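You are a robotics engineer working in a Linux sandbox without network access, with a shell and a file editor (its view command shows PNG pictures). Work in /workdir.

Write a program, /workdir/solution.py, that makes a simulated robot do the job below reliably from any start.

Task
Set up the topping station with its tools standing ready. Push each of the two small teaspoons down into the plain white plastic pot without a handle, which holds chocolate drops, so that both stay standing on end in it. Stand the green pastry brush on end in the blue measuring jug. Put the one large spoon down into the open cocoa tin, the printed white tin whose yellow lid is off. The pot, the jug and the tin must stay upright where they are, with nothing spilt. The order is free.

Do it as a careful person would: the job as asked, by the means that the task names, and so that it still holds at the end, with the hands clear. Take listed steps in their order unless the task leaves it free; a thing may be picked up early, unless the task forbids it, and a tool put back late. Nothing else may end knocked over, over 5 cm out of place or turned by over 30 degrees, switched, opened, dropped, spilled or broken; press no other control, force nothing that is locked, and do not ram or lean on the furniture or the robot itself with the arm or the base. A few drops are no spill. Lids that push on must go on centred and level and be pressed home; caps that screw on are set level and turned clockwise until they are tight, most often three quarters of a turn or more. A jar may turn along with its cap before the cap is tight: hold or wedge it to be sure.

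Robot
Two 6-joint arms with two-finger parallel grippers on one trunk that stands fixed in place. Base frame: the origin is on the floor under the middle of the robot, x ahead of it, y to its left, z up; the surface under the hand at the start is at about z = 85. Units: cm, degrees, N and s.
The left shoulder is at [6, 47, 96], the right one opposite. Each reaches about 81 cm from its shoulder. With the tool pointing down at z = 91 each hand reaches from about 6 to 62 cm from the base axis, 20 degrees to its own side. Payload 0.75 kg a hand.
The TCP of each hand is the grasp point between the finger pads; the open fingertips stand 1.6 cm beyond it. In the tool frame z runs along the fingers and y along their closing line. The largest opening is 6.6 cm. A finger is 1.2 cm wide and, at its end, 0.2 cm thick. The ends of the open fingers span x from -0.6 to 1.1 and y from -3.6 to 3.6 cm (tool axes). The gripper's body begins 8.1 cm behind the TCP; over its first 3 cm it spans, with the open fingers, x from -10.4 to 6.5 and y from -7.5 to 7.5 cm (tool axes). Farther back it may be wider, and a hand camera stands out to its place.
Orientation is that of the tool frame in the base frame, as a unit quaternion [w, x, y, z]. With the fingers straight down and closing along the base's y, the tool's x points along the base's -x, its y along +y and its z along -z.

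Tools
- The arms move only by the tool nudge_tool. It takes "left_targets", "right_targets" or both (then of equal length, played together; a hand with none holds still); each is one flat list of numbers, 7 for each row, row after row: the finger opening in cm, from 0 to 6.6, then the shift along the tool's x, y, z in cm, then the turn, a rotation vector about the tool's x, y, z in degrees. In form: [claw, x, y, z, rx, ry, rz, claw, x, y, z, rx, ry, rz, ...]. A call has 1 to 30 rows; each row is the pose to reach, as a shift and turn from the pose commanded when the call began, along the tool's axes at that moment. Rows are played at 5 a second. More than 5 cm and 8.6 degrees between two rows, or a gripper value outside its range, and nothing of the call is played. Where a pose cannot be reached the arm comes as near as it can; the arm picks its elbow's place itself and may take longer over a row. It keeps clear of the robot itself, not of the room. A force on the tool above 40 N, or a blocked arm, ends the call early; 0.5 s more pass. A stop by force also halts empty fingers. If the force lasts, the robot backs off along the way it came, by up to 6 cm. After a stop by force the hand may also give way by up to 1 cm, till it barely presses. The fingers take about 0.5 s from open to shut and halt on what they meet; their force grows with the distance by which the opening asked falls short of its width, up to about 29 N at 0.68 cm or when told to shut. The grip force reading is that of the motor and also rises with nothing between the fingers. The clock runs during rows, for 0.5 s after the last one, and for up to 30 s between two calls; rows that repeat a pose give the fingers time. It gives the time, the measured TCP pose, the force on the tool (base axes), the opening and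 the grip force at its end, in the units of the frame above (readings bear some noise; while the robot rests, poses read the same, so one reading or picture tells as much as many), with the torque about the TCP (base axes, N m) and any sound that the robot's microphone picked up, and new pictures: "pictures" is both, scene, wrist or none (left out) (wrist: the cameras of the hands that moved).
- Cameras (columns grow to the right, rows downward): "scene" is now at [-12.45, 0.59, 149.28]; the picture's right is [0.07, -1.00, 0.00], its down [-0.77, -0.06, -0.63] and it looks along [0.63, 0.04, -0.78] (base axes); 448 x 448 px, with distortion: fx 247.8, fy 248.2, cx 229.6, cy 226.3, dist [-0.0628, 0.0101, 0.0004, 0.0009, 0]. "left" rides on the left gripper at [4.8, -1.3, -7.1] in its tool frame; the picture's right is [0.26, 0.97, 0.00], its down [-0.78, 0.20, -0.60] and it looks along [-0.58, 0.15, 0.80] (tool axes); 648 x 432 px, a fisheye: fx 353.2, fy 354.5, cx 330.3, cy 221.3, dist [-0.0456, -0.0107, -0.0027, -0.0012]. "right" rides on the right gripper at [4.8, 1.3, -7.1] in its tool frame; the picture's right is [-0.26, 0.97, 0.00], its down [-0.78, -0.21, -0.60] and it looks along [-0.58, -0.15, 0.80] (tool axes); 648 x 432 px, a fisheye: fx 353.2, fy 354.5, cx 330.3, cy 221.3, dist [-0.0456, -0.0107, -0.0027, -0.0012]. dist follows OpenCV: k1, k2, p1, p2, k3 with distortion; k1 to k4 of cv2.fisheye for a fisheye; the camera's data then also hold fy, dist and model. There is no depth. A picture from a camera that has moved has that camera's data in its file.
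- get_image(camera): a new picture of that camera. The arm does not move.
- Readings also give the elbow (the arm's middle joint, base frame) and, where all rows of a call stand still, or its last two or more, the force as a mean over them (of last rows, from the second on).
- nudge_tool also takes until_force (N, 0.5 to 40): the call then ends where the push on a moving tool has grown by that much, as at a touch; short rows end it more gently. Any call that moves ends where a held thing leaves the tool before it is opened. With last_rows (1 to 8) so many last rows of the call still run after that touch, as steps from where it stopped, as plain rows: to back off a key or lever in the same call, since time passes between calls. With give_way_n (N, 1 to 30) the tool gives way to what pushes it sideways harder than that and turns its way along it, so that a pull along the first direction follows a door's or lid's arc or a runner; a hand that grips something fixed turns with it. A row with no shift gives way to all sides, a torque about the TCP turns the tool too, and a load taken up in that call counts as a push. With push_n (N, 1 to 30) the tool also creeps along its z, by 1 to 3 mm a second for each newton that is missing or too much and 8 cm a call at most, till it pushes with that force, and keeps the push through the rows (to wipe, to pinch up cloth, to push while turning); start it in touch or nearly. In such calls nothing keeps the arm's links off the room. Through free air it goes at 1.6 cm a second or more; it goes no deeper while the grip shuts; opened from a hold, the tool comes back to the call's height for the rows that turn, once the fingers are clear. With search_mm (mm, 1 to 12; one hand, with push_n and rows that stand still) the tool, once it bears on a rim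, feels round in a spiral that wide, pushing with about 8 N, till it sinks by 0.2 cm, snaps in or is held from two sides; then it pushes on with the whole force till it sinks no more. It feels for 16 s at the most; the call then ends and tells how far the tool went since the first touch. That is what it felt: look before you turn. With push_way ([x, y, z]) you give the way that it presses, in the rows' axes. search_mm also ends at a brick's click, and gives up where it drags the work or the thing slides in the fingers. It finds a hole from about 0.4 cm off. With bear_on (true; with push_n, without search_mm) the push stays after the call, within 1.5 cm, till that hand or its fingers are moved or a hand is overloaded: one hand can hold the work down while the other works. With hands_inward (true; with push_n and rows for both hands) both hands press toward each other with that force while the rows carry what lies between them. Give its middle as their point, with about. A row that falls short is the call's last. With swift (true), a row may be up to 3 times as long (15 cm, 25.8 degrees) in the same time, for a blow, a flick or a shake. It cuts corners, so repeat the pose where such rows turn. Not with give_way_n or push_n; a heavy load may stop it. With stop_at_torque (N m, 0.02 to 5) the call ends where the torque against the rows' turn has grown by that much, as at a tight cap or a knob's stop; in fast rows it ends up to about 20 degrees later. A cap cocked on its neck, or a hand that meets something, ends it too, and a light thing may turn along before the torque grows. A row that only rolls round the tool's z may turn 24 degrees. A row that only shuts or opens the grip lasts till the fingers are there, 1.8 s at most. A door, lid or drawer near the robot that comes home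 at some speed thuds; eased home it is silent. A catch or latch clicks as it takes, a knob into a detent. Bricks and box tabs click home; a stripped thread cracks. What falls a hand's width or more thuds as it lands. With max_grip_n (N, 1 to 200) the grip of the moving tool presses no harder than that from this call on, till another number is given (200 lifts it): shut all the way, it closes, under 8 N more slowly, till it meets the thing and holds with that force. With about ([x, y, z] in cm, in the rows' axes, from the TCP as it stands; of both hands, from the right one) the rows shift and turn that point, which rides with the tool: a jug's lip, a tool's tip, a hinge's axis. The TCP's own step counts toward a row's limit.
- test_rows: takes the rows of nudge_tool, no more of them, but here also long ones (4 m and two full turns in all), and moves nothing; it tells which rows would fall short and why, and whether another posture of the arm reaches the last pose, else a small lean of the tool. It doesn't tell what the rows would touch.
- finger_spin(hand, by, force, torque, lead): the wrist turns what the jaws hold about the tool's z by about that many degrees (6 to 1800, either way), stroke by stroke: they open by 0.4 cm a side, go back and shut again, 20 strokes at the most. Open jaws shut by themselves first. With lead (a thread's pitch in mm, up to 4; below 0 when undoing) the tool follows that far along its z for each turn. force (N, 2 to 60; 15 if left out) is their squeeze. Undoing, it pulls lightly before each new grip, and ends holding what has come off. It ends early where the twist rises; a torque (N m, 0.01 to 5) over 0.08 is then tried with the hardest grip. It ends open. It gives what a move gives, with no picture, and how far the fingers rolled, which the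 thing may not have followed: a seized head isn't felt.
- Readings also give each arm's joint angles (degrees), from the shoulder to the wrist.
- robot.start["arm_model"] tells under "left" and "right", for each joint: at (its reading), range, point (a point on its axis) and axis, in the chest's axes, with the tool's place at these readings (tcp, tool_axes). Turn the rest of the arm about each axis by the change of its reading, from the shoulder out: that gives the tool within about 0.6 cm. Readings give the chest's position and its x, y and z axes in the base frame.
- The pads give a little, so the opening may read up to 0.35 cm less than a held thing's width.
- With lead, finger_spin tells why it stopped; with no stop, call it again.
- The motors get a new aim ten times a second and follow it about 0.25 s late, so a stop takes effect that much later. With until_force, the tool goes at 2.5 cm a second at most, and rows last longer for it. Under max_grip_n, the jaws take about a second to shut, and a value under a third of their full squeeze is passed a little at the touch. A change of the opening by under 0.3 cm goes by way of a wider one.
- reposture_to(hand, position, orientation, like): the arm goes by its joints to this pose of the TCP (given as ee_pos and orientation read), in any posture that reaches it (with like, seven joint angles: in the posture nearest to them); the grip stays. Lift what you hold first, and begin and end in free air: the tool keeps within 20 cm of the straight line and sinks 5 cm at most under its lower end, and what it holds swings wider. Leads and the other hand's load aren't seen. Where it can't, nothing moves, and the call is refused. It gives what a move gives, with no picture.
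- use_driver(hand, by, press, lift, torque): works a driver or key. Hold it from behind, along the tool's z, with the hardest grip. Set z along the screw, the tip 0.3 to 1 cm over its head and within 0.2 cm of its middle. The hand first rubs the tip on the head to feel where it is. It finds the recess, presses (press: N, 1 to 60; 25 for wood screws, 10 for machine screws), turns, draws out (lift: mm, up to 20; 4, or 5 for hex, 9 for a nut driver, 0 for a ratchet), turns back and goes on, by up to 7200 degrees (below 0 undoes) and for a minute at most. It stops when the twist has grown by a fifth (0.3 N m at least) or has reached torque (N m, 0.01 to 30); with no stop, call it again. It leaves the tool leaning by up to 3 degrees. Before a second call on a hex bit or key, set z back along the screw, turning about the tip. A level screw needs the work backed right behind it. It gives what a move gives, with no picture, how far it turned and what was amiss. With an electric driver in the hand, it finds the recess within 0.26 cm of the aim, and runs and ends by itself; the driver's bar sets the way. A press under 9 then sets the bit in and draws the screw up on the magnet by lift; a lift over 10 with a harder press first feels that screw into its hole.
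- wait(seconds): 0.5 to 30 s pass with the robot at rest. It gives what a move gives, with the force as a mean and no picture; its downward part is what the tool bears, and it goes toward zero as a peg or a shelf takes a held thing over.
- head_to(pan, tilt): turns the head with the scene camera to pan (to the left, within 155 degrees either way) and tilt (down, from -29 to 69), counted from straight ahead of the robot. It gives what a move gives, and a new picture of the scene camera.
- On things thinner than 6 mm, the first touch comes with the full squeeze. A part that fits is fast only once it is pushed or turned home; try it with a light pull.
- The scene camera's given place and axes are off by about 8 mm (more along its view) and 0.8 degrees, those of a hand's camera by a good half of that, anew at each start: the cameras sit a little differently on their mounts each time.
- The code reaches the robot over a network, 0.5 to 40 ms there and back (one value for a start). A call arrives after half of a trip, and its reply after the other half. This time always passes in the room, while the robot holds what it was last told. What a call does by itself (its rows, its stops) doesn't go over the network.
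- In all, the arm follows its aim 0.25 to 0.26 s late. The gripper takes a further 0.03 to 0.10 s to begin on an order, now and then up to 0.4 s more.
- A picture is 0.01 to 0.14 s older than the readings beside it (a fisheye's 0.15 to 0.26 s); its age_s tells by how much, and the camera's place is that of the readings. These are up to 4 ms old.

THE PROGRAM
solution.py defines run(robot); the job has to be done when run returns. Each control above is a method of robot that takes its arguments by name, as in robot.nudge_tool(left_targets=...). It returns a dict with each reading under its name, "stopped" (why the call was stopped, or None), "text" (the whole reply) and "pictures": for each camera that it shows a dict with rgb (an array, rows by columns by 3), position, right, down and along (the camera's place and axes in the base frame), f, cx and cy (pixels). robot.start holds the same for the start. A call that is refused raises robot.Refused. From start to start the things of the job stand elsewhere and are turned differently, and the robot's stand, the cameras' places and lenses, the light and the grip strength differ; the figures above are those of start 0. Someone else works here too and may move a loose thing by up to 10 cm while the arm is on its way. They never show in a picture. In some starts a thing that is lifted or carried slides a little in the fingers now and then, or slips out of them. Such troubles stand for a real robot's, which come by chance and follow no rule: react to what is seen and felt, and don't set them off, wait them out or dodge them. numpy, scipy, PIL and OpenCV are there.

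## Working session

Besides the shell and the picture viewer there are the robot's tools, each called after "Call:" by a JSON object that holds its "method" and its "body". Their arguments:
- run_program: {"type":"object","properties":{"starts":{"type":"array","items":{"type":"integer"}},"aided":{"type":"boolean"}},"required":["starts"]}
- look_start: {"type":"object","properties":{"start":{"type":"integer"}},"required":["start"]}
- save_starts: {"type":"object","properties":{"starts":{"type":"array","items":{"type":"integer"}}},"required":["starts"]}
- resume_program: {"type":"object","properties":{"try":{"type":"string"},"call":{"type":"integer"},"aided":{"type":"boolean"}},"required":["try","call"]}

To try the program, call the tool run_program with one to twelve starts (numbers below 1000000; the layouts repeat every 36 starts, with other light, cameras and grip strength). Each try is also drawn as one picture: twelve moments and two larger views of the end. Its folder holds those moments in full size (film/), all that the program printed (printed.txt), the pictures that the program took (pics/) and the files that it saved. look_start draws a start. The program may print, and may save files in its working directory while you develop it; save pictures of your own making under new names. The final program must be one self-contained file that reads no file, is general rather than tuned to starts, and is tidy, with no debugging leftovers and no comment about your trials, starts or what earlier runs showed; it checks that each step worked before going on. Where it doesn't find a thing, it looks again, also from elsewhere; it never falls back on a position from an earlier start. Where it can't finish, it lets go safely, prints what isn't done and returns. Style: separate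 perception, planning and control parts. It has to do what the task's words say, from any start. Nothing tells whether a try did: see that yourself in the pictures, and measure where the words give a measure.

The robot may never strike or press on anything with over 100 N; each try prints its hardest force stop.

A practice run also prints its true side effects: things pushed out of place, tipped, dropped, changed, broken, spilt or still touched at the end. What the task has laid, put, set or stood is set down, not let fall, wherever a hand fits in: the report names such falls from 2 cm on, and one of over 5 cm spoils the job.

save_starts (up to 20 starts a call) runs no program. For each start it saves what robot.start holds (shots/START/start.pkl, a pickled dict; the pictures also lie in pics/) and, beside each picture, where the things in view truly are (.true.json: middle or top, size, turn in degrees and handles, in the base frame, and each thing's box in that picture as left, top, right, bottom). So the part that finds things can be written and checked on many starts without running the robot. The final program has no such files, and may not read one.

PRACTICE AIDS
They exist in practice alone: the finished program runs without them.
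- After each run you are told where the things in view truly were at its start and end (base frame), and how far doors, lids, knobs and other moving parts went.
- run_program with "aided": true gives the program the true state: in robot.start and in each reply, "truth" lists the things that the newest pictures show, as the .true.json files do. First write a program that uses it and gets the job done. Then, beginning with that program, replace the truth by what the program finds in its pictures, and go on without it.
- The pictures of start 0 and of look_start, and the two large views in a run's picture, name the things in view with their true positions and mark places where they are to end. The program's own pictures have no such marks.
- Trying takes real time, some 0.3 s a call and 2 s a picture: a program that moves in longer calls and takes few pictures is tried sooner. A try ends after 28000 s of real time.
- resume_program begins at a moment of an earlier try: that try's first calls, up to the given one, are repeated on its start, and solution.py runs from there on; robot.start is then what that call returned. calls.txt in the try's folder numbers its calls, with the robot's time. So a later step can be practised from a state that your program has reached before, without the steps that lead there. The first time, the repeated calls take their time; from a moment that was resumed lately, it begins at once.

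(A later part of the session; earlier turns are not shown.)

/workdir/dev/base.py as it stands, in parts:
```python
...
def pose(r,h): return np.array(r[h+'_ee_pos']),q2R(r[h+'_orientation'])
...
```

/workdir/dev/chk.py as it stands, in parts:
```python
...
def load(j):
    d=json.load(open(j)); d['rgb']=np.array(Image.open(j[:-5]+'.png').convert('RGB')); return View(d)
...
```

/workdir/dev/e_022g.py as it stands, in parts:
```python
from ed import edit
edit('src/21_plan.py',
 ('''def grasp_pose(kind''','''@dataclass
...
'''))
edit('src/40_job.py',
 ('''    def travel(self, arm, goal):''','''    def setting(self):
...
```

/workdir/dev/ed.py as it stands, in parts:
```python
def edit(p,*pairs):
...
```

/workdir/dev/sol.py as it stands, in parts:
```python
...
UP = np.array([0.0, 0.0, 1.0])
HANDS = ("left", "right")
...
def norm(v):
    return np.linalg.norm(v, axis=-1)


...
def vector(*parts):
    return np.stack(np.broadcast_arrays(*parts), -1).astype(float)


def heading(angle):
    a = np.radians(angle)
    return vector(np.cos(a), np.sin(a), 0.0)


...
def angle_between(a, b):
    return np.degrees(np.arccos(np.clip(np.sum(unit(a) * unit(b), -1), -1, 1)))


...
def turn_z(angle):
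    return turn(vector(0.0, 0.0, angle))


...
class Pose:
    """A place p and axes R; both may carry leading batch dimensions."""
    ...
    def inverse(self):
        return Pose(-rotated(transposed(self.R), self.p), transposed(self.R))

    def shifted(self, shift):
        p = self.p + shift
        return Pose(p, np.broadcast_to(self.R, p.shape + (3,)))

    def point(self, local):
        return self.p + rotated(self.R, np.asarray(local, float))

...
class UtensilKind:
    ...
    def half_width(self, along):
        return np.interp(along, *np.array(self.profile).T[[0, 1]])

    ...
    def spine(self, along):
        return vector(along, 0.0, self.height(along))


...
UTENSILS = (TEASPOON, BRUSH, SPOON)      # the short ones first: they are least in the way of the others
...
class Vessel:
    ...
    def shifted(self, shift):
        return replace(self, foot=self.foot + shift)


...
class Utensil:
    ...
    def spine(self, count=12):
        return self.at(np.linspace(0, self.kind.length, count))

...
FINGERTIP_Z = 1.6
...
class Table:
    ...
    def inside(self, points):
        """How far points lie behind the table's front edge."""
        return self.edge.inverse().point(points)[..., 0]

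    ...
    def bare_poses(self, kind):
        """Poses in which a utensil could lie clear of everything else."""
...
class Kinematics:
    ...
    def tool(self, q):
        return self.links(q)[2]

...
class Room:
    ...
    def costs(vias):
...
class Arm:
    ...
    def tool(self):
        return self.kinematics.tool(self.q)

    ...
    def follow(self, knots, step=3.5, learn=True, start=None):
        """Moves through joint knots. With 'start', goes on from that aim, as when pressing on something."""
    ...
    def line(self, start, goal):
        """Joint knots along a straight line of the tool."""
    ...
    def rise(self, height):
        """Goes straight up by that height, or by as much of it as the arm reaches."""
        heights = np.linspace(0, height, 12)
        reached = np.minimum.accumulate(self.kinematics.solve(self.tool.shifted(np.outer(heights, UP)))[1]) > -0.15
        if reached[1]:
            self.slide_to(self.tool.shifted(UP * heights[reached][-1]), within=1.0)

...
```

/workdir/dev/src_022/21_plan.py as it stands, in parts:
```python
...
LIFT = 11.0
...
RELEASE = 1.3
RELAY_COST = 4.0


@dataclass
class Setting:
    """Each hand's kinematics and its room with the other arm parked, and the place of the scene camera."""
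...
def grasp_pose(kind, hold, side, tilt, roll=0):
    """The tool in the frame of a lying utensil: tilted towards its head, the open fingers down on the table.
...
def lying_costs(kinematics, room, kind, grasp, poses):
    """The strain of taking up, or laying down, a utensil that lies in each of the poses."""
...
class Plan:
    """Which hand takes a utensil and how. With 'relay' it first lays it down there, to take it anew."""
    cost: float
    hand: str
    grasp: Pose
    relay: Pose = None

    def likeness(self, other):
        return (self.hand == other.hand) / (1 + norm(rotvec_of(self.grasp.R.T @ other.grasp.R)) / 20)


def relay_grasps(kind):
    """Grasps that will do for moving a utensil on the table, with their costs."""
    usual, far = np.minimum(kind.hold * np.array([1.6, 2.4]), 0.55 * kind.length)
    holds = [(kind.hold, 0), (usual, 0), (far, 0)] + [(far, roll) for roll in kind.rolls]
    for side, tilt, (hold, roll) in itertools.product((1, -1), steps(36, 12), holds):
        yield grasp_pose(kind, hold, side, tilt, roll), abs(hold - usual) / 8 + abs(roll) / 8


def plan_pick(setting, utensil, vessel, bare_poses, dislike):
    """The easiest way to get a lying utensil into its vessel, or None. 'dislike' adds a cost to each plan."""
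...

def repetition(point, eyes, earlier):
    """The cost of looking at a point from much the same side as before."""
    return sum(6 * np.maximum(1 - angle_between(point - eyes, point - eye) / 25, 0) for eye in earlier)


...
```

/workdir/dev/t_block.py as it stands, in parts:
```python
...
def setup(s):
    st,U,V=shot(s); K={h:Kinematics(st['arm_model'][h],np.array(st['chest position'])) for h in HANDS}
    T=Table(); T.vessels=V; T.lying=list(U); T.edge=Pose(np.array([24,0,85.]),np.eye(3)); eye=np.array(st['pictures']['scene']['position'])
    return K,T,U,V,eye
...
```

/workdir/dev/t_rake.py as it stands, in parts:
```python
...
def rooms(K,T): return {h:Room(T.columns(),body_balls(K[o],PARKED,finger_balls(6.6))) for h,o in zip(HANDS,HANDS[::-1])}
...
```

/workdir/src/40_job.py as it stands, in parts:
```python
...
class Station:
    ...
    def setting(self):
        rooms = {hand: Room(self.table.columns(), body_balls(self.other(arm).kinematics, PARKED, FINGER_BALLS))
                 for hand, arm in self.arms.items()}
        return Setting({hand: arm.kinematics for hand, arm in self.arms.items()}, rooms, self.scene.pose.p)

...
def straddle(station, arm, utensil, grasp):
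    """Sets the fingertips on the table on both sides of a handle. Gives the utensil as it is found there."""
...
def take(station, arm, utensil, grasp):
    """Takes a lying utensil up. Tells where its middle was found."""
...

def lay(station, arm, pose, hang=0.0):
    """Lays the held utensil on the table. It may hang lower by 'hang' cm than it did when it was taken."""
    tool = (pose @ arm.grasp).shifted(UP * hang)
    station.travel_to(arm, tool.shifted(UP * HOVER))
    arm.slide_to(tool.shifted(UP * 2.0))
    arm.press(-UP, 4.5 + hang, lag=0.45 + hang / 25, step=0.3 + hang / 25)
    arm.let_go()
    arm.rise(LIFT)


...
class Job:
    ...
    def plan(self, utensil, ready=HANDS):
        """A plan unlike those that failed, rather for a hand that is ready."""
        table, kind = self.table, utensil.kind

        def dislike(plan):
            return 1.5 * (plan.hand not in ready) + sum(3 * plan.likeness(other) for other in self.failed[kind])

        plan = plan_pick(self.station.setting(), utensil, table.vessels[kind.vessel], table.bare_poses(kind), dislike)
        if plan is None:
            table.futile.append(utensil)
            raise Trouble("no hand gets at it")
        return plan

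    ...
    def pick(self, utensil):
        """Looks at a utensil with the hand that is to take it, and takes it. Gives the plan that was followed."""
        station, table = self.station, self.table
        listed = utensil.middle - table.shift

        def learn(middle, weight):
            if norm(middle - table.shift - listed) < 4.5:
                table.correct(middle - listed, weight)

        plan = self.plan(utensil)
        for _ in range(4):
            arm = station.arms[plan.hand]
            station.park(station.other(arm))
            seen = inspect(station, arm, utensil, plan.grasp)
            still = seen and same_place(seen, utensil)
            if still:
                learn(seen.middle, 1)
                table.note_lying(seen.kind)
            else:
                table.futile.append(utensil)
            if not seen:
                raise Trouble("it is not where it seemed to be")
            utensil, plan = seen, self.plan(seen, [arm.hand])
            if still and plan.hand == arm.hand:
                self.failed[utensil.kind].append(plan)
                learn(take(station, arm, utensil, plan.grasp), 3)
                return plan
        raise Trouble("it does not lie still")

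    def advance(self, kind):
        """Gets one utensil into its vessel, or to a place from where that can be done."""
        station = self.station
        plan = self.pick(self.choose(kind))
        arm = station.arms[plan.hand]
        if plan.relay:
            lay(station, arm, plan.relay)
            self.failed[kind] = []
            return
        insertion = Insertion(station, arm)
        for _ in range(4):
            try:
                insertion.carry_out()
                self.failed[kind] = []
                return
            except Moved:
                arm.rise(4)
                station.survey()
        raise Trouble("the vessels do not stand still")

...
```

```bash
cd /workdir; cat src/11_flat.py; cat dev/t_rake.py; cat runs/026_start3595/printed.txt; wc -l runs/026_start3595/calls.txt; ls runs/026_start3595/pics | head -80 | grep png
```

```text
# ======================================================================================
# Perception: utensils lying on the table
# ======================================================================================

FAINTEST = 0.15     # the lowest score at which an outline may be that of a utensil
LIKELY = 0.25       # and that at which it mostly is


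def flat_outline(kind, close):
    """Outline points with tangents, and points around them where the table must be bare.

    For a close view, more of them lie near the handle's end.
    """
    end, gap = kind.outlined, 0.7 if close else 1.1
    cap = np.linspace(0, 1, 9 if close else 5)[1:] ** 2 * kind.half_width(0.9)
    half = np.r_[cap, 0.9 + (end - 1.05) * np.linspace(0, 1, 28) ** (1.5 if close else 1)]
    along, side = np.r_[half[::-1], 0, half], np.r_[-np.ones_like(half), 0, np.ones_like(half)]
    points = vector(along, side * kind.half_width(along), kind.height(along))
    across = np.outer((-0.6, -0.2, 0.2, 0.6), (0, 1, 0))
    tangents = np.concatenate([unit(np.gradient(points, axis=0)), np.tile((0, -1, 0), (4, 1))])
    points = np.concatenate([points, kind.spine(end) + across * kind.half_width(end)])
    along = np.linspace(0, end, 16)
    beyond = grid(gap * np.array([0.7, 1.1, 1.5]), (-0.3, 0.3), (0,))
    around = [vector(along, side * (kind.half_width(along) + gap), kind.height(along)) for side in (-1, 1)]
    return points, tangents, np.concatenate([*around, kind.spine(0) - beyond, kind.spine(end) + beyond])


def flat_poses(tries, pivot):
    """Poses from rows of x, y, yaw and height, which place the point 'pivot' cm from the handle's end."""
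    R = turn_z(tries[:, 2])
    return Pose(vector(tries[:, 0], tries[:, 1], tries[:, 3]) - pivot * R[:, :, 0], R)


def flat_score(view, kind, spread=0.0, close=False):
    """Scores poses of a lying utensil by the edges along its outline and the calm around it."""
    edges = (view.green_edges if kind is BRUSH else view.edges).wider(spread)
    points, tangents, around = flat_outline(kind, close)
    middle = points[::4] * [1, 0, 1]

    def score(poses):
        outline, ways = poses.points(points), tangents @ transposed(poses.R)
        facing = np.sign(np.sum((ways @ turn_z(-90)) * (view.pose.p - outline), -1))
        outline[..., 2] -= 0.45 * kind.thickness * facing
        support, seen = view.support(edges, outline, ways)
        if kind is not BRUSH:
            support -= 0.6 * view.mean_at(view.coloured, poses.points(middle))
        hidden = np.maximum((0.3 if close else 0.7) - seen, 0)
        return support - view.mean_at(edges.any, poses.points(around)) - 2 * hidden
    return score


def find_utensils(view, kinds, area):
    """All likely utensils of the given kinds with the head on the area's points, the best first."""
    if BRUSH in kinds:
        evidence = view.green
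    else:
        evidence = view.edges.any * (1 - cv2.dilate(view.coloured, np.ones((7, 7))))

    def ring(radius):
        at = view.pixels(area[:, None] + UP + radius * heading(np.arange(0, 360, 30)))
        return (evidence[at] * view.free[at]).mean(-1)

    blob = (ring(0.5) + ring(1.1)) / 2 - ring(3.2)
    seeds = peaks(area[blob > 0.1], blob[blob > 0.1], 2.5, 16) if (blob > 0.1).any() else []
    found = []
    for seed, kind in itertools.product(seeds, kinds):
        tries = grid(steps(1.0, 0.5), steps(1.0, 0.5), np.arange(0, 360, 4), (TABLE,)) + [*seed[:2], 0, 0]
        widest = 0.83 * kind.outlined
        coarse, fine = flat_score(view, kind, 0.25 * view.scale_at(seed)), flat_score(view, kind)
        best = tries[np.argmax(scores_of(lambda rows: coarse(flat_poses(rows, widest)), tries))]
        best[:2] -= heading(best[2])[:2] * (widest - kind.outlined / 2)
        best, score = climb(lambda rows: fine(flat_poses(rows, kind.outlined / 2)), best, (0.5, 0.5, 3, 0), 6)
        found.append(Utensil(kind, flat_poses(best[None], kind.outlined / 2)[0], score))
    distinct = []   # a small spoon's outline also fits a part of the large one, so the length counts too
    for one in sorted(found, key=lambda u: -u.score * u.kind.length ** 0.75):
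        if one.score > FAINTEST and not any(overlap(one, other) for other in distinct):
            distinct.append(one)
    return distinct


def overlap(one, other):
    return np.mean(norm(one.spine()[:, None] - other.spine(30)).min(1) < 1.5) > 0.3


def refit_close(view, guess, pivot, reach, lengthwise):
    """Fits a lying utensil in a close view, within 'reach' cm across a guess and 'lengthwise' cm along it.

    The hand's true angles differ from the read ones, so the table may seem to slope about the point 'pivot'.
    """
    kind = guess.kind
    origin = guess.pose @ Pose(vector(pivot, 0, 0), np.eye(3))

    def poses(rows):
        along, across, yaw, slope = rows.T
        R = turn_z(yaw) @ turn_y(slope)
        return origin @ Pose(vector(along * (lengthwise > 0), across, 0) - pivot * R[..., 0], R)

    def scoring(spread):
        score = flat_score(view, kind, spread * view.scale_at(guess.middle), close=True)
        return lambda rows: score(poses(rows)) - 0.015 * np.sum((rows / [reach, reach, 10, 4]) ** 2, -1)

    coarse, fine = scoring(0.16), scoring(0.04)
    tries = grid(steps(lengthwise, 0.45), steps(reach, 0.25), steps(9, 2.25), (-3, 0, 3))
    starts = [climb(coarse, best, (0.3, 0.15, 1.2, 2), 4)[0] for best in peaks(tries, scores_of(coarse, tries), 0.6, 5)]
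    best, score = max((climb(fine, best, (0.25, 0.12, 1, 1.2), 6) for best in starts), key=lambda fit: fit[1])
    return Utensil(kind, poses(best * [1, 1, 1, 0]), score)
from t_block import *
import sol
def cases(s,n):
    K,T,U,V,eye=setup(s); rng=np.random.default_rng(s)
    for u in U:
        for _ in range(n):
            d=heading(rng.uniform(0,360))*rng.uniform(4,10); R=turn_z(rng.uniform(-15,15)); m=u.middle*[1,1,0]
            w=Utensil(u.kind,Pose(m+d-R@m,R)@u.pose); sp=w.spine(20); hw=u.kind.half_width(np.linspace(0,u.kind.length,20))
            gap=min((norm((sp-v.foot)[:,:2])-v.kind.rim_radius-hw).min() for v in V.values())
            if gap<0.4 or sp[:,0].min()<23: continue
            yield K,T,V,w,gap
def rooms(K,T): return {h:Room(T.columns(),body_balls(K[o],PARKED,finger_balls(6.6))) for h,o in zip(HANDS,HANDS[::-1])}
def one(s):
    out=[]
    for K,T,V,w,gap in cases(s,40):
        c=0
        if gap<7:
            R=rooms(K,T)
            c=next((x for h in HANDS for g,_ in relay_grasps(w.kind) if np.isfinite(x:=lying_costs(K[h],R[h],w.kind,g,w.pose[None])[0])),np.inf)
        out.append((s,w.kind.name,c,w.pose.p,w.pose.R))
    return out
if __name__=='__main__':
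    with Pool(2) as p: X=[x for o in p.map(one,range(36)) for x in o]
    pickle.dump(X,open('disp.pkl','wb'))
    for k in ('teaspoon','spoon','brush'):
        c=np.array([x[2] for x in X if x[1]==k]); print(k,len(c),'none',np.sum(~np.isfinite(c)))
teaspoon: the teaspoon is no longer under the hand
teaspoon: no hand gets at it
teaspoon: no hand gets at it
teaspoon: it is not where it seemed to be
teaspoon: it is not where it seemed to be
teaspoon: it is not where it seemed to be
teaspoon: it is not where it seemed to be
teaspoon: it is not where it seemed to be
teaspoon: it is not where it seemed to be
teaspoon: it is not where it seemed to be
teaspoon: it is not where it seemed to be
teaspoon: it is not where it seemed to be
Not done: a teaspoon is not in the pot.
425 runs/026_start3595/calls.txt
000_left.png
000_right.png
000_scene.png
001_scene.png
005_scene.png
008_right.png
011_right.png
015_right.png
021_scene.png
022_scene.png
025_right.png
027_right.png
031_right.png
041_right.png
048_left.png
054_left.png
055_scene.png
092_left.png
097_scene.png
100_left.png
102_left.png
106_left.png
117_left.png
123_right.png
127_right.png
128_scene.png
130_right.png
131_scene.png
158_right.png
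163_scene.png
165_right.png
167_right.png
171_right.png
181_right.png
188_left.png
191_left.png
192_scene.png
194_left.png
195_scene.png
222_left.png
```

```bash
cd /workdir/dev; rm -f m.png; N=6 timeout 200 python3 chk.py 026 1848:57.2,-1.1 70082:69.5,-22.6 63727:54.7,-9.9 69427:57.1,-29.7 286:66.5,7.8; ls -la m.png
```

```text
-rw-r--r-- 1 agent agent 2260748 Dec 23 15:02 m.png
```

View /workdir/dev/m.png

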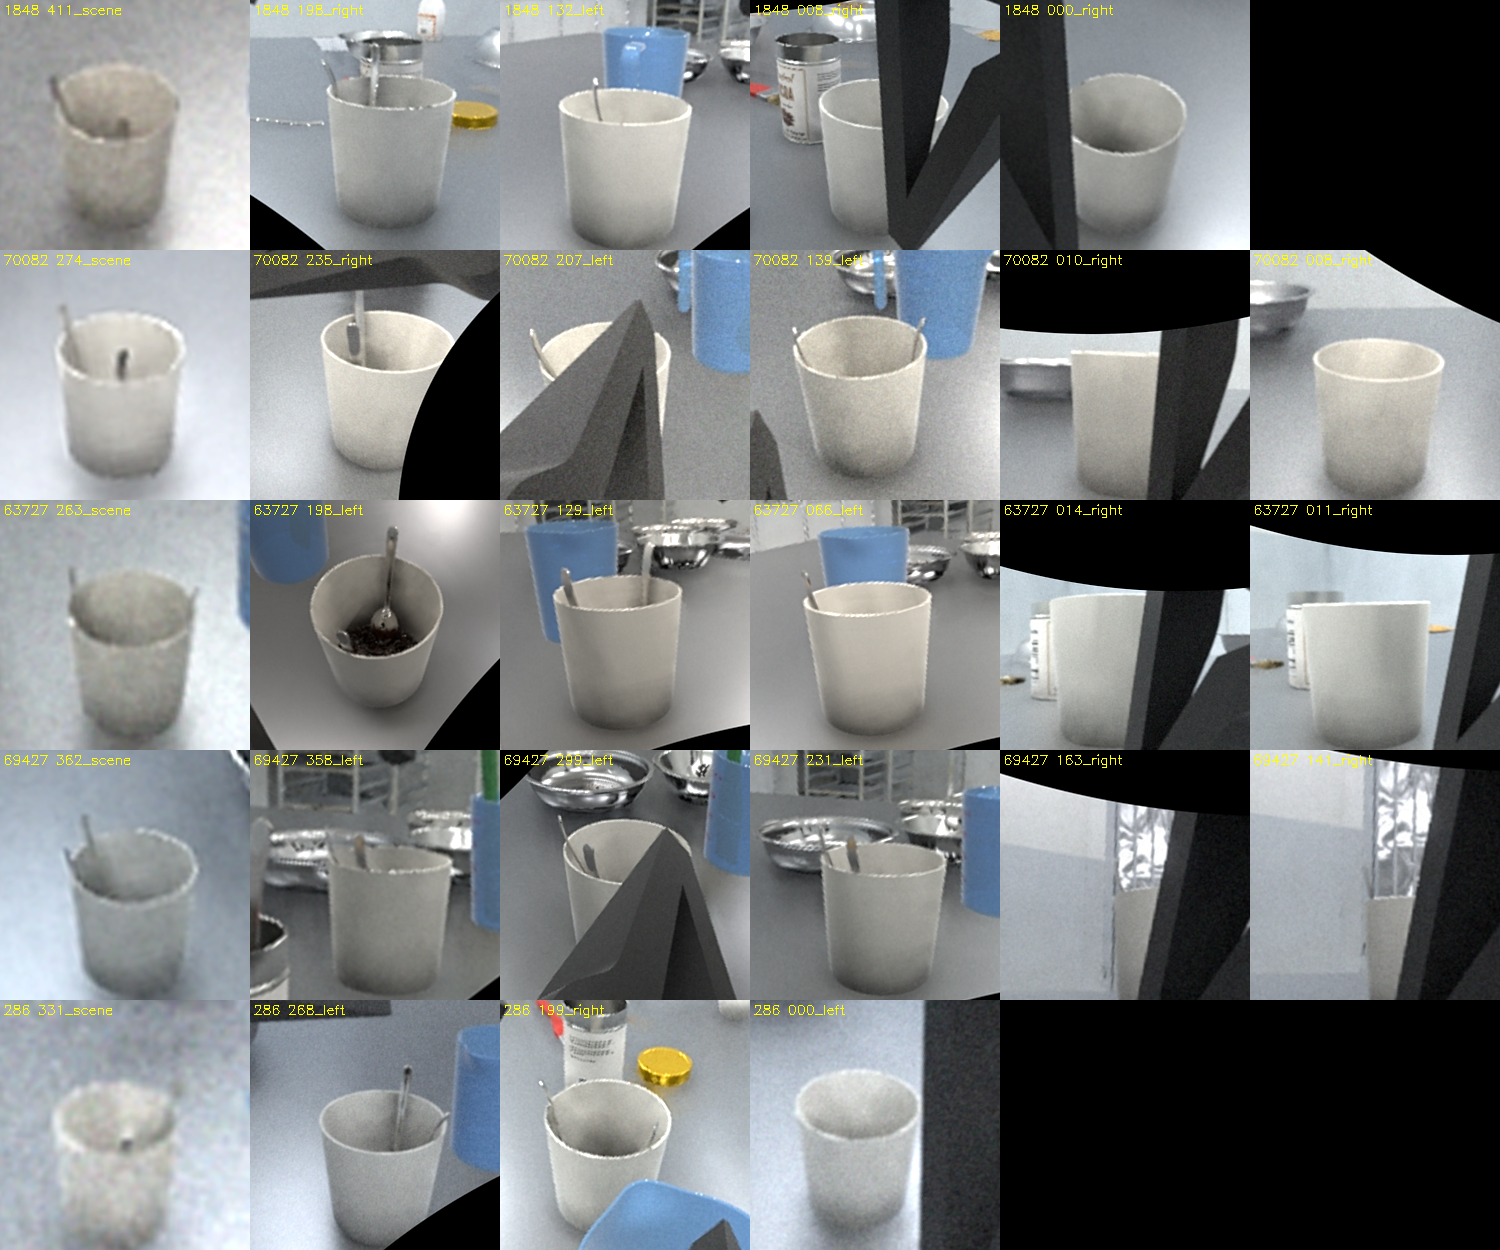

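```bash
cd /workdir; cp -r src dev/src_026; cat > dev/e27.py <<'EOF'
from ed import edit
edit('src/21_plan.py',
('RELAY_COST = 4.0\n','RELAY_COST = 4.0\nRAKE = 5.0\n'),
('''    """Which hand takes a utensil and how. With 'relay' it first lays it down there, to take it anew."""
    cost: float
    hand: str
    grasp: Pose
    relay: Pose = None
''','''    """Which hand takes a utensil and how. With 'relay' it first lays it down there, to take it anew.

    With 'pull' the fingers stay open, and rake it along the table by that shift.
    """
    cost: float
    hand: str
    grasp: Pose
    relay: Pose = None
    pull: np.ndarray = None
'''),
('''def repetition(point''','''def raking_grasps(kind, way):
    """Tool poses that reach across a handle from its left (way 1) or right (-1), with their costs.

    The fingertips should rather come down beyond it than on it.
    """
    for hold, side, tilt, gap in itertools.product(kind.length * np.linspace(0.15, 0.7, 6), (1, -1), (18, 30, 42),
                                                   (1.2, 0.6, -0.2)):
        across = Pose(vector(hold, 0, 0), turn_z(-90 * way))
        yield across @ grasp_pose(kind, kind.half_width(hold) + gap, side, tilt), 3 * (1.2 - gap) + tilt / 30 - side


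def plan_rake(setting, utensil, inside, dislike):
    """How to rake a utensil out from beside a vessel, or None. 'inside' tells how far a point is on the table."""
    plans = []
    for hand, way in itertools.product(HANDS, (1, -1)):
        pull = way * RAKE * utensil.pose.R[:, 1]
        poses = utensil.pose.shifted(np.outer((0, 1), pull))
        if inside(utensil.spine() + pull).min() > 5:
            for grasp, cost in raking_grasps(utensil.kind, way):
                cost += lying_costs(setting.arms[hand], setting.rooms[hand], utensil.kind, grasp, poses).sum()
                plans += [Plan(cost, hand, grasp, pull=pull)] if np.isfinite(cost) else []
    return min(plans, key=lambda plan: plan.cost + dislike(plan), default=None)


def repetition(point'''))
edit('src/40_job.py',
('''def lay(station, arm, pose''','''def rake(station, arm, utensil, grasp, pull):
    """Sets the fingertips down beyond a handle and draws it along the table. Tells where its middle was found."""
    utensil = straddle(station, arm, utensil, grasp)
    arm.follow(arm.line(arm.tool, arm.tool.shifted(pull - 0.2 * UP)), 1.0, learn=False)
    arm.rise(LIFT)
    return utensil.middle


def lay(station, arm, pose'''),
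('''        plan = plan_pick(self.station.setting(), utensil, table.vessels[kind.vessel], table.bare_poses(kind), dislike)
''','''        setting = self.station.setting()
        plan = (plan_pick(setting, utensil, table.vessels[kind.vessel], table.bare_poses(kind), dislike)
                or plan_rake(setting, utensil, table.inside, dislike))
'''),
('''                learn(take(station, arm, utensil, plan.grasp), 3)
''','''                if plan.pull is None:
                    learn(take(station, arm, utensil, plan.grasp), 3)
                else:
                    learn(rake(station, arm, utensil, plan.grasp, plan.pull), 3)
'''),
('''        if plan.relay:
            lay(''','''        if plan.pull is not None:
            return
        if plan.relay:
            lay('''))
EOF
cd dev; python3 e27.py; cd ..; cat dev/build.sh; dev/build.sh dev/logger.py; cat dev/t_block.py | head -40
cat > dev/t_rake3.py <<'EOF'
from t_rake import *
import time
def one(x):
    s,nm,c,p,R=x; K,T,U,V,eye=setup(s); w=Utensil({k.name:k for k in UTENSILS}[nm],Pose(p,R)); k=w.kind; R=rooms(K,T)
    near=min(V.values(),key=lambda v:norm((w.spine()-v.foot)[:,:2]).min()); l=w.pose.inverse().point(near.foot); o=f'{s} {nm[:3]} {near.kind.name} at {l[:2].round(1)}'
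    t=time.time(); P=plan_rake(Setting(K,R,eye),w,lambda p:p[...,0]-22,lambda p:0)
    if P is None: return o+' NONE'
    tip=P.grasp.point((0.25,0,FINGERTIP_Z)); w2=w.shifted(P.pull*0.7)
    c=min(lying_costs(K[h],R[h],k,g,w2.pose[None])[0] for h in HANDS for g,_ in relay_grasps(k))
    return o+f' | {P.cost:.1f} {P.hand} tip {tip.round(1)} tilt {angle_between(P.grasp.R[:,2],-UP):.0f} camside {np.sign(P.grasp.R[2,0])} pull {P.pull.round(1)} then {c:.1f}  {time.time()-t:.1f}s'
if __name__=='__main__':
    X=[x for x in pickle.load(open('disp.pkl','rb')) if x[2]>99]
    X.append((31,'teaspoon',99,np.array([52.1,-13,85])-7*heading(88),turn_z(88)))
    with Pool(2) as p:
        for o in p.imap(one,X): print(o)
EOF
cd dev; OMP_NUM_THREADS=1 timeout 400 python3 t_rake3.py
```

```text
#!/bin/bash
# build.sh [extra dev file]
cd /workdir; cat src/*.py $1 > solution.py; cat src/*.py > dev/sol.py
from tools import *
from multiprocessing import Pool
def setup(s):
    st,U,V=shot(s); K={h:Kinematics(st['arm_model'][h],np.array(st['chest position'])) for h in HANDS}
    T=Table(); T.vessels=V; T.lying=list(U); T.edge=Pose(np.array([24,0,85.]),np.eye(3)); eye=np.array(st['pictures']['scene']['position'])
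    return K,T,U,V,eye
def plan(K,T,u,eye):
    rooms={h:Room(T.columns(),body_balls(K[o],PARKED,finger_balls(6.6))) for h,o in zip(HANDS,HANDS[::-1])}
    keep=T.lying; T.lying=[x for x in keep if x is not u]
    p=plan_pick(Setting(K,rooms,eye),u,T.vessels[u.kind.vessel],T.bare_poses(u.kind),lambda p:0); T.lying=keep
    return p
def show(p): return 'NONE    ' if p is None else f'{p.hand[0]}{p.cost:5.1f}'+('R ' if p.relay else '  ')
def one(s):
    K,T,U,V,eye=setup(s); out=f'{s:2d}'
    for u in sorted(U,key=lambda u:u.kind.length):
        for v in V.values(): v.holds=()
        a=plan(K,T,u,eye)
        for k in (BRUSH,SPOON):
            if k is not u.kind: V[k.vessel].holds=(Utensil(k,Pose(np.array([0,0,k.length]),turn_y(90))),)
        b=plan(K,T,u,eye)
        gap=min(norm((u.spine()[:8]-v.foot)[:,:2]).min()-v.kind.rim_radius for v in V.values())
        out+=f' | {u.kind.name[0]} g{gap:4.1f} {show(a)}{show(b)}'
    return out
if __name__=='__main__':
    with Pool(2) as p:
        for o in p.imap(one,list(map(int,sys.argv[1:])) or range(36)): print(o,flush=True)
2 tea tin at [-4.  -4.3] | 4.5 left tip [9.8 1.9 0.3] tilt 42 camside 1.0 pull [-4.8 -1.3 -0. ] then 4.5  0.4s
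2 spo tin at [8.2 5.7] | 5.7 left tip [2.8 1.7 0.2] tilt 30 camside 1.0 pull [-5.   0.3 -0. ] then 0.1  0.6s
4 tea tin at [-5.6  0.5] | 10.9 left tip [6.7 0.  0.2] tilt 30 camside -1.0 pull [-4.6  1.9 -0. ] then 1.7  0.4s
4 bru jug at [4.6 8.1] | 1.5 right tip [14.7  3.   0.3] tilt 42 camside 1.0 pull [-3.7  3.4 -0. ] then 1.0  0.6s
14 tea pot at [5.5 6.1] | 10.0 right tip [ 8.3 -0.   0.3] tilt 42 camside 1.0 pull [-4.9 -1.2 -0. ] then 1.2  0.4s
14 tea pot at [6.4 7.2] | 6.2 left tip [2.1 1.6 0.3] tilt 42 camside 1.0 pull [-5.   0.2 -0. ] then 0.4  0.4s
15 tea tin at [-7.1 -1.3] | 3.2 left tip [9.8 1.9 0.3] tilt 42 camside -1.0 pull [-4.  3. -0.] then 0.6  0.4s
15 tea pot at [12.7  8.6] | 1.2 left tip [3.6 1.5 0.3] tilt 42 camside 1.0 pull [-4.8  1.4 -0. ] then 0.5  0.3s
19 tea pot at [ 6.4 -6. ] NONE
20 tea tin at [20.  -0.6] | 2.7 right tip [ 6.7 -1.4  0.3] tilt 42 camside 1.0 pull [-4.4 -2.4  0. ] then 0.4  0.3s
24 tea tin at [19.5  1.7] | 6.4 right tip [ 6.7 -1.4  0.3] tilt 42 camside 1.0 pull [-4.9  1.1  0. ] then 2.3  0.5s
30 tea pot at [ 9.5 -7.2] | 1.8 right tip [ 2.1 -1.6  0.3] tilt 42 camside 1.0 pull [-5.  -0.4  0. ] then 0.1  0.5s
30 tea pot at [ 7.6 -7.8] | 3.2 right tip [ 2.1 -1.6  0.3] tilt 42 camside 1.0 pull [-5.  -0.5  0. ] then 0.1  0.4s
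31 tea pot at [ 6.4 -7.7] | 5.9 right tip [ 6.7 -1.4  0.3] tilt 42 camside 1.0 pull [-4.8 -1.5  0. ] then 0.1  0.6s
31 tea pot at [ 7.2 -7.8] | 3.7 right tip [ 2.1 -1.6  0.3] tilt 42 camside 1.0 pull [-5.   0.3  0. ] then 0.3  0.5s
31 tea pot at [ 6.6 -6. ] | 9.5 right tip [ 2.1 -0.2  0.3] tilt 42 camside 1.0 pull [-5.  0.  0.] then 2.6  0.6s
34 tea pot at [4.8 8.2] | 5.7 left tip [2.1 1.6 0.3] tilt 42 camside 1.0 pull [-5.  -0.6 -0. ] then 0.6  0.3s
31 tea pot at [ 8.4 -6.7] | 4.3 right tip [ 2.1 -1.6  0.3] tilt 42 camside 1.0 pull [-5.   0.2  0. ] then 1.0  0.4s
```

```bash
cd /workdir; sed -n 1,26p runs/026_start3595/calls.txt | cut -c1-200
```

```text
1 1.5 s head_to
2 3.8 s nudge_tool
3 7.0 s nudge_tool
4 7.0 s get_image
5 18.7 s nudge_tool
6 18.7 s get_image
7 25.7 s nudge_tool
8 25.7 s get_image
9 27.5 s nudge_tool
10 28.7 s nudge_tool
11 29.8 s nudge_tool
12 29.8 s get_image
13 33.1 s nudge_tool
14 37.4 s nudge_tool
15 38.5 s nudge_tool
16 38.5 s get_image
17 45.2 s get_image
18 56.0 s nudge_tool
19 56.0 s get_image
20 59.5 s nudge_tool
21 59.5 s get_image
22 61.7 s nudge_tool
23 62.9 s nudge_tool
24 62.9 s get_image
25 64.4 s nudge_tool
26 65.5 s nudge_tool
```

Call:
{"method": "run_program", "body": {"starts": [3595]}}

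```text
start 3595: the program ran to its end; ended at 953 s after 475 calls; force stops 0; side effects: teaspoon was dropped, not set down; picture: runs/027_start3595/film.png
truly, at the start (base frame, cm): teaspoon middle [46.5, -15.1, 85.7], turned 93.0 degrees; chocolate drop pot middle [58.8, -11.8, 90.5], turned 0.0 degrees; teaspoon middle [32.4, -8.7, 85.7], turned 57.0 degrees; pastry brush middle [27.3, -33.1, 85.5], turned 112.0 degrees; measuring jug middle [55.1, -31.2, 92.2], turned -4.0 degrees; spoon middle [41.3, 2.5, 85.9], turned -4.0 degrees; cocoa tin middle [47.3, 15.8, 91.3], turned -123.0 degrees
truly, at the end (base frame, cm): chocolate drop pot middle [58.9, -11.8, 90.5], turned 0.0 degrees; teaspoon middle [62.7, -10.6, 92.2], turned -116.0 degrees; pastry brush middle [57.3, -29.2, 95.7], turned -128.0 degrees; measuring jug middle [55.1, -31.2, 92.2], turned -4.0 degrees; spoon middle [47.5, 15.1, 95.0], turned 75.0 degrees; cocoa tin middle [47.3, 15.8, 91.3], turned -123.0 degrees
teaspoon: the teaspoon cannot be stood up as it is held
teaspoon: the right arm was stopped: stopped in row 30 (right hand): the held thing left the tool; the commanded pose is now the measured one
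teaspoon: the left arm was stopped: stopped in row 1 (right hand): the held thing left the tool; the commanded pose is now the measured one
teaspoon: it is not where it seemed to be
teaspoon: it is not where it seemed to be
teaspoon: it is not where it seemed to be
teaspoon: it is not where it seemed to be
teaspoon: it is not where it seemed to be
teaspoon: no hand gets at it
teaspoon: it is not where it seemed to be
Not done: a teaspoon is not in the pot.
```

```bash
cd /workdir; cat dev/logger.py; cut -c1-260 runs/027_start3595/trace.txt | head -150
```

```text
import pickle as _pk, traceback as _tb, time as _time
np.set_printoptions(precision=1,suppress=True,linewidth=200)
def freeze(x):
    if isinstance(x,View): return ('@View',{k:freeze(v) for k,v in x.__dict__.items() if k in('pose','focal','centre','dist','fisheye','blur')},cv2.imencode('.png',x.free)[1],x.src,x.zoom)
    if isinstance(x,(VesselKind,UtensilKind)): return ('@Kind',x.name)
    if isinstance(x,(Pose,Vessel,Utensil,Table,Plan,Room)): return ('@Obj',type(x).__name__,{k:freeze(v) for k,v in x.__dict__.items()})
    if isinstance(x,dict): return ('@Dict',[(freeze(k),freeze(v)) for k,v in x.items()])
    if isinstance(x,(list,tuple)): return type(x)(freeze(v) for v in x)
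    if isinstance(x,np.ndarray): return x.copy()
    if isinstance(x,(int,float,str,bool,type(None),np.generic)): return x
    return None
_vinit=View.__init__
def _vi(s,picture,zoom=1): _vinit(s,picture,zoom); s.src=picture; s.zoom=zoom
View.__init__=_vi
class Logged:
    def __init__(s,robot): s.robot=robot; s.start=robot.start; s.Refused=robot.Refused; s.log=[('start',{},robot.start)]; s.notes=[]; s.lines=[]; s.truth=None
    def __getattr__(s,n):
        def f(**k):
            r=getattr(s.robot,n)(**k); s.log.append((n,k,{a:b for a,b in r.items()})); s.truth=r.get('truth',s.truth) if r.get('pictures') else s.truth; return r
        return f
    def save(s): _pk.dump(dict(log=s.log,notes=s.notes),open('log.pkl','wb')); open('trace.txt','w').write('\n'.join(s.lines)+'\n')
_run=run
Job.ROUNDS=14
def run(robot):
    R=Logged(robot)
    def say(t): R.lines.append(f'[{len(R.log)-1}] {t}')
    def spy(owner,name,show,keep=True):
        f=getattr(owner,name) if owner else globals()[name]
        def g(*a,**k):
            pre=freeze(a) if keep else None; r=f(*a,**k)
            if keep: R.notes.append((name,len(R.log)-1,pre,freeze(r),R.truth))
            t=show(r,*a,**k)
            if t: say(t)
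            return r
        setattr(owner,name,g) if owner else globals().__setitem__(name,g)
    def tr(names): return ' '.join(f"{t['name'][:9]}{t['centre']}t{t['tilt']}" for t in R.truth or () if t['name'] in names and t['centre'][2]>87)
    def rel(kind):
        T=R.truth or (); v=[t for t in T if t['name'].endswith(kind.vessel.name)]; u=[t for t in T if t['name'].split()[-1]==kind.name and t['centre'][2]>88]
        if not(v and u): return None,None
        u=max(u,key=lambda t:t['centre'][2]); foot=np.array([*v[0]['centre'][:2],85])-(1.5*heading(v[0]['yaw']) if kind is BRUSH else 0)
        return np.array(u['centre'])-foot,u['tilt']
    spy(None,'refit_close',lambda r,v,g,p,reach,lw: f"   handle {r.score:.2f} {g.pose.inverse().point(r.at(p))[:2]-[p,0]} {wrapped(r.yaw-g.yaw):.0f} z{g.pose.p[2]:.1f}"+('' if lw else ' frozen'))
    spy(None,'align_view',lambda r,v,ves,reach: f"   align {r:.2f}")
    spy(None,'vessel_sureness',lambda r,v,ves: f"   sure {r:.2f}" if r<0.38 else None,False)
    spy(None,'fit_side',lambda r,v,b,g,cl: f"   side {r.score:.2f} off {r.at(g.kind.hold)-g.at(g.kind.hold)} rot {rotvec_of(r.pose.R@g.pose.R.T)[:2]}")
    spy(None,'fit_distance',lambda r,v,b,g,e: f"   dist {r.score:.2f} off {r.at(g.kind.hold)-g.at(g.kind.hold)} rot {rotvec_of(r.pose.R@g.pose.R.T)[:2]}")
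    spy(None,'plan_showing',lambda r,k,room,load,e,views,tried: f"   show d{r.point(load.tip)-e.point(load.tip)} r{rotvec_of(r.R@e.R.T)} gap {sight_gaps(*body_balls(k,k.solve(r)[0],finger_balls(.8)),views[0].pose.p,r.points(load.front())).min():.1f}",False)
    def meas(r,s):
        if not r: return '   UNSEEN'
        t,tilt=rel(s.kind); u=Utensil(s.kind,s.arm.tool.shifted(s.error)@s.arm.load.pose); m=u.pose.point([s.kind.length/2,0,0.5*s.kind.height(s.kind.head)+0.15+0.13*(s.kind is BRUSH)])-s.vessel.foot
        return f"   belief{r} {m} tilt {angle_between(u.pose.R[:,2],UP):.0f}"+(f" ERR {m-t} true tilt {tilt}" if t is not None else '')
    spy(Insertion,'measure',meas,False)
    spy(None,'fit_standing',lambda r,v,b,ves,g: f"   standing {r.score:.2f} lean {angle_between(r.pose.R[:,0],-UP):.0f} placed {g.middle-ves.foot} true {rel(g.kind)}")
    spy(Table,'utensils_in',lambda r,s,v,k,a: ('   wrist ' if v.fisheye else ' scene ')+' '.join(f'{u.kind.name[0]}{u.score:.2f}({u.middle[0]:.0f},{u.middle[1]:.0f},{u.yaw:.0f})' for u in r[:6]))
    spy(Table,'note_vessels',lambda r,s,v: ' vessels '+' '.join(f'{k.name}{x.score:.2f}{(x.foot-s.shift)[:2]}' for k,x in s.vessels.items())+f' shift {s.shift[:2]}')
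    spy(Job,"plan",lambda p,s,u,*a: f" plan {u.kind.name} {p.hand} side {np.sign(p.grasp.R[0,0]):.0f} tilt {np.degrees(np.arcsin(p.grasp.R[0,2])):.0f} roll {np.degrees(np.arcsin(p.grasp.R[1,2])):.0f} hold {hold_of(p.grasp):.1f} cost {p.cost:.1f} {'RELAY' if p.relay else ''}",False)
    spy(Insertion,"lower",lambda r,s: f"   lowered {s.arm.tool.p-s.bottom.p} open {s.arm.opening} error {s.error}",False)
    spy(None,'plan_stand',lambda r,st,h,room,load,v,near: r and f"   stand face {unit((r.point(load.kind.spine(load.kind.length))-v.foot)*[1,1,0])@r.R[:,2]:.1f} at {bearing(r.p-v.foot):.0f}",False)
    spy(None,'take',lambda r,st,arm,u,g: f"  taken {arm.opening} hold {hold_of(arm.grasp):.1f}",False)
    _ti=Trouble.__init__
    def ti(s,*a): _ti(s,*a); say('TROUBLE '+str(a))
    Trouble.__init__=ti
    try: _run(R)
    except Exception: print(_tb.format_exc()[-900:])
    finally: R.save()
[4]  vessels jug0.40[ 53.1 -30.5] tin0.46[46.3 16.3] pot0.47[ 57.4 -11.1] shift [0. 0.]
[4]  scene t0.60(32,-8,59) b0.49(27,-33,113) s0.38(40,3,-5) t0.30(46,-14,94)
[4]  plan teaspoon right side -1 tilt 0 roll -22 hold 7.4 cost 8.7 RELAY
[6]    wrist t0.54(47,-16,88) t0.32(32,-11,-125) t0.30(46,2,-11) t0.20(61,-19,-176)
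[6]  plan teaspoon right side -1 tilt 0 roll -22 hold 7.4 cost 8.7 RELAY
[8]    handle 0.64 [-0.   0.2] -0 z85.0 frozen
[12]    handle 0.68 [0.  0.1] 0 z85.0 frozen
[22]    handle 0.64 [0. 0.] 1 z85.0 frozen
[25]   taken 0.55 hold 7.5
[44]  vessels jug0.41[ 53.1 -30.5] tin0.47[46.6 16.3] pot0.48[ 57.4 -11.1] shift [ 1.  -1.7]
[44]  scene t0.56(33,-10,58) t0.49(39,-10,66) b0.46(28,-34,113) s0.38(41,1,-5)
[44]  plan teaspoon right side -1 tilt 28 roll 0 hold 3.1 cost 1.2 
[46]    wrist t0.42(31,-10,53) t0.39(37,-11,60) s0.30(41,-0,-16) s0.22(22,-5,-96)
[46]  plan teaspoon right side -1 tilt 20 roll 0 hold 3.1 cost 1.2 
[48]    handle 0.68 [ 1. -1.] -0 z85.0
[52]    handle 0.74 [0.2 0.1] -0 z85.0
[62]    handle 0.69 [0.2 0. ] 0 z84.9
[65]   taken 0.75 hold 3.1
[65]    stand face -1.0 at 12
[67]    align 0.69
[67]    show d[-7.8 -1.7  0. ] r[-6.2 19.1 11.9] gap 2.8
[71]    side 0.63 off [-1.  -0.1 -0.2] rot [ 1.2 -3.2]
[71]    dist 0.41 off [ 0.1 -0.8 -0.1] rot [0. 0.]
[71]    stand face -1.0 at 12
[71]    belief2 [-4.8 -1.  21.9] tilt 69
[74]    side 0.38 off [-0.4 -0.1  0.1] rot [-0.1  0.4]
[74]    dist 0.26 off [-0.1  0.3  0. ] rot [0. 0.]
[74]    stand face -1.0 at 12
[74]    belief2 [ 1.5  0.5 22.9] tilt 85
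[95]    lowered [ 0.1  0.1 -0.2] open 0.75 error [-1.4 -0.8 -0.1]
[98]    standing 0.34 lean 6 placed [3.3 0.8 7.2] true (None, None)
[103]  vessels jug0.40[ 53.1 -30.5] tin0.48[46.3 16.2] pot0.51[ 57.4 -11. ] shift [ 1.2 -1.2]
[103]  scene t0.53(39,-10,66) b0.48(28,-34,113) s0.38(42,2,-5)
[103]  plan teaspoon right side 1 tilt 28 roll 0 hold 3.1 cost 3.4 
[105]    wrist s0.61(42,3,-8) t0.55(38,-9,59)
[105]  plan teaspoon right side 1 tilt 28 roll 0 hold 3.1 cost 3.8 
[107]    handle 0.78 [-0.3 -0.5] 0 z85.0
[110]    handle 0.82 [ 0.2 -0.2] -0 z85.0
[121]    handle 0.79 [-0.1  0. ] -0 z84.9
[124]   taken 0.7 hold 3.3
[124]    stand face 1.0 at 168
[126]    align 0.66
[126]    show d[-8.7 -2.2  0. ] r[ 0.  40.3 23. ] gap 2.6
[130]    side 0.67 off [-0.2  0.  -0.9] rot [  5.7 -44.5]
[130]    side 0.37 off [ 1.5 -0.3 -0.5] rot [  4.7 -36.5]
[130]    dist 0.47 off [0.  0.5 0.2] rot [0. 0.]
[130]    dist 0.26 off [-0.  -0.3 -0.1] rot [0. 0.]
[130]    stand face -0.5 at -150
[130]    belief2 [-3.4 -0.8 20.8] tilt 101
[133]    side 0.61 off [-0.4  0.   0.2] rot [-0.1 -4.4]
[133]    side 0.59 off [-0.4  0.   0.3] rot [-0. -4.]
[133]    dist 0.43 off [-0.  -0.1 -0. ] rot [-0.1  0. ]
[133]    dist 0.24 off [-0.  -1.7 -0.5] rot [0. 0.]
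[133] TROUBLE ('the teaspoon cannot be stood up as it is held',)
[163]  vessels jug0.40[ 53.1 -30.5] tin0.47[46.3 16.2] pot0.49[ 57.4 -11. ] shift [ 1.1 -1.1]
[163]  scene b0.46(28,-33,112) t0.41(40,-25,-57) s0.37(41,2,-5)
[163]  plan teaspoon right side -1 tilt 36 roll 0 hold 3.1 cost 3.3 
[165]    wrist t0.54(39,-24,-63) t0.18(30,-36,105)
[165]  plan teaspoon right side -1 tilt 36 roll 0 hold 3.1 cost 3.3 
[167]    handle 0.58 [ 1.  -0.3] 0 z85.0
[170]    handle 0.49 [0.2 0. ] 0 z85.0
[180]    handle 0.42 [-0.2  0.1] 0 z85.3
[183]   taken 0.13 hold 3.5
[183]    stand face 1.0 at 104
[185]    align 0.71
[185]    show d[-7.9 -1.5  0. ] r[-5.9 19.2 11.9] gap 2.1
[186] TROUBLE ('the right arm was stopped: stopped in row 30 (right hand): the held thing left the tool; the commanded pose is now the measured one',)
[187] TROUBLE ('the left arm was stopped: stopped in row 1 (right hand): the held thing left the tool; the commanded pose is now the measured one',)
[192]  vessels jug0.40[ 53.1 -30.5] tin0.46[46.5 16.3] pot0.51[ 57.4 -11. ] shift [ 1. -1.]
[192]  scene b0.48(28,-34,113) s0.37(41,2,-5)
[192]  plan brush right side -1 tilt 14 roll 0 hold 3.4 cost 0.1 
[194]    wrist b0.53(28,-33,107)
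[194]  plan brush right side -1 tilt 14 roll 0 hold 3.4 cost 0.1 
[196]    handle 0.64 [ 0.1 -0.2] 0 z85.0
[199]    handle 0.58 [ 0. -0.] 1 z85.0
[208]    handle 0.53 [-0.   0.1] -0 z85.1
[211]   taken 2.16 hold 3.4
[211]    stand face -1.0 at 44
[213]    align 0.59
[213]    show d[0. 0. 0.] r[0. 0. 0.] gap 7.8
[218]    side 0.59 off [ 0.6  0.2 -0.4] rot [ 3.2 -4.1]
[218]    dist 0.63 off [ 0.2 -0.7 -0.1] rot [-0.2 -0. ]
[218]    stand face -1.0 at 44
[218]    belief2 [ 3.   1.  29.1] tilt 87
[221]    side 0.62 off [-0.2 -0.1  0.1] rot [0. 0.]
[221]    dist 0.61 off [-0.   0.2  0. ] rot [0.1 0. ]
[221]    stand face -1.0 at 44
[221]    belief2 [ 1.4  1.6 29.7] tilt 82
[246]    lowered [ 0.1 -0.1  0.3] open 2.03 error [ 0.6 -0.5 -0.4]
[249]    standing 0.65 lean 10 placed [ 3.1  2.7 11.1] true (None, None)
[253]  vessels jug0.43[ 53.1 -30.5] tin0.46[46.3 16.2] pot0.54[ 57.4 -11. ] shift [ 0.8 -0.8]
[253]  scene s0.38(41,2,-5)
[253]  plan spoon left side 1 tilt 14 roll 0 hold 5.6 cost 0.1 
[255]    wrist s0.61(42,3,-4) s0.23(25,-3,-81)
[255]  plan spoon left side 1 tilt 14 roll 0 hold 5.6 cost 0.2 
[257]    handle 0.76 [-0.3 -0.5] 1 z85.0
[260]    handle 0.81 [-0.4 -0.1] 0 z85.0
[270]    handle 0.88 [ 0.  -0.1] -1 z85.0
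[273]   taken 0.96 hold 5.4
[273]    stand face 0.0 at -108
[275]    align 0.74
[275]    show d[0. 0. 0.] r[0. 0. 0.] gap 5.1
[279]    side 0.74 off [0.5 0.1 0.6] rot [-2.9  2.2]
[279]    dist 0.51 off [ 0.1 -0.3  0.1] rot [0.1 0. ]
[279]    stand face 0.0 at -85
[279]    belief2 [ 0.4 -0.8 27.2] tilt 95
[302]    lowered [ 0.3 -0.2 -0.4] open 0.96 error [ 0.5 -0.2  0.7]
[305]    standing 0.75 lean 4 placed [ 0.4 -0.2  9.4] true (None, None)
[309]  vessels jug0.43[ 53.1 -30.4] tin0.45[46.6 16.2] pot0.52[ 57.8 -11.1] shift [ 0.8 -0.8]
[309]  scene 
[311]  scene 
[313]  scene t0.16(70,-62,130) t0.16(52,-66,97)
[315]  scene 
[317]    wrist t0.23(23,6,102) t0.22(23,-35,94) t0.17(23,-8,92)
[320]    wrist t0.27(26,9,90) t0.21(25,-4,-101)
[322]  plan teaspoon right side 1 tilt 36 roll 0 hold 3.1 cost 3.4 
[324]    wrist t0.17(23,4,79)
[326]    wrist t0.18(23,18,86)
[326] TROUBLE ('it is not where it seemed to be',)
[328]  vessels jug0.40[ 53.3 -30.5] tin0.46[46.6 16.2] pot0.50[ 57.4 -11. ] shift [ 0.8 -0.8]
[328]  scene 
[330]  scene t0.19(66,-47,-51)
[332]  scene t0.21(54,-60,-146)
[334]  scene t0.19(55,-59,-145)
[336]    wrist t0.24(23,-34,94) t0.23(24,5,-85)
[339]    wrist t0.29(26,9,90) t0.22(25,-4,-101) t0.20(24,-17,-101)
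[342]    wrist t0.28(24,16,99) t0.27(24,29,86) t0.16(24,41,-104)
[344]  plan teaspoon left side 1 tilt 20 roll 0 hold 3.1 cost 6.5 
[346]    wrist 
[348]    wrist 
[348] TROUBLE ('it is not where it seemed to be',)
[350]  vessels jug0.43[ 53.3 -30.5] tin0.47[46.3 16.1] pot0.55[ 57.4 -11. ] shift [ 0.8 -0.8]
[350]  scene 
[352]  scene 
[354]  scene 
[356]  scene 
[358]    wrist t0.21(24,4,101) t0.19(23,-38,89) t0.17(24,15,100) t0.15(23,-11,-93)
[361]    wrist t0.28(26,10,90) t0.28(25,-1,-101) t0.22(23,-19,-97)
[364]    wrist t0.36(24,16,95) t0.21(24,28,-100) t0.18(25,50,-96) t0.18(24,35,-103)
[367]    wrist t0.22(26,-15,91) t0.21(24,-28,-108) t0.18(24,-41,93)
[370]    wrist t0.25(31,-54,86) t0.19(24,17,-67) t0.18(23,20,76)
[372]  plan teaspoon right side 1 tilt 36 roll 0 hold 3.1 cost 3.3 
[374]    wrist t0.16(36,-69,-168) t0.15(22,-71,86)
[376]    wrist t0.21(23,-53,-90) t0.19(24,-38,-94)
[376] TROUBLE ('it is not where it seemed to be',)
[379]  vessels jug0.41[ 53.1 -30.5] tin0.46[46.4 16.2] pot0.49[ 57.7 -11.1] shift [ 0.8 -0.8]
[379]  scene 
[381]  scene 
[383]  scene t0.24(71,-62,128) t0.19(58,-57,-174)
[385]  scene 
```

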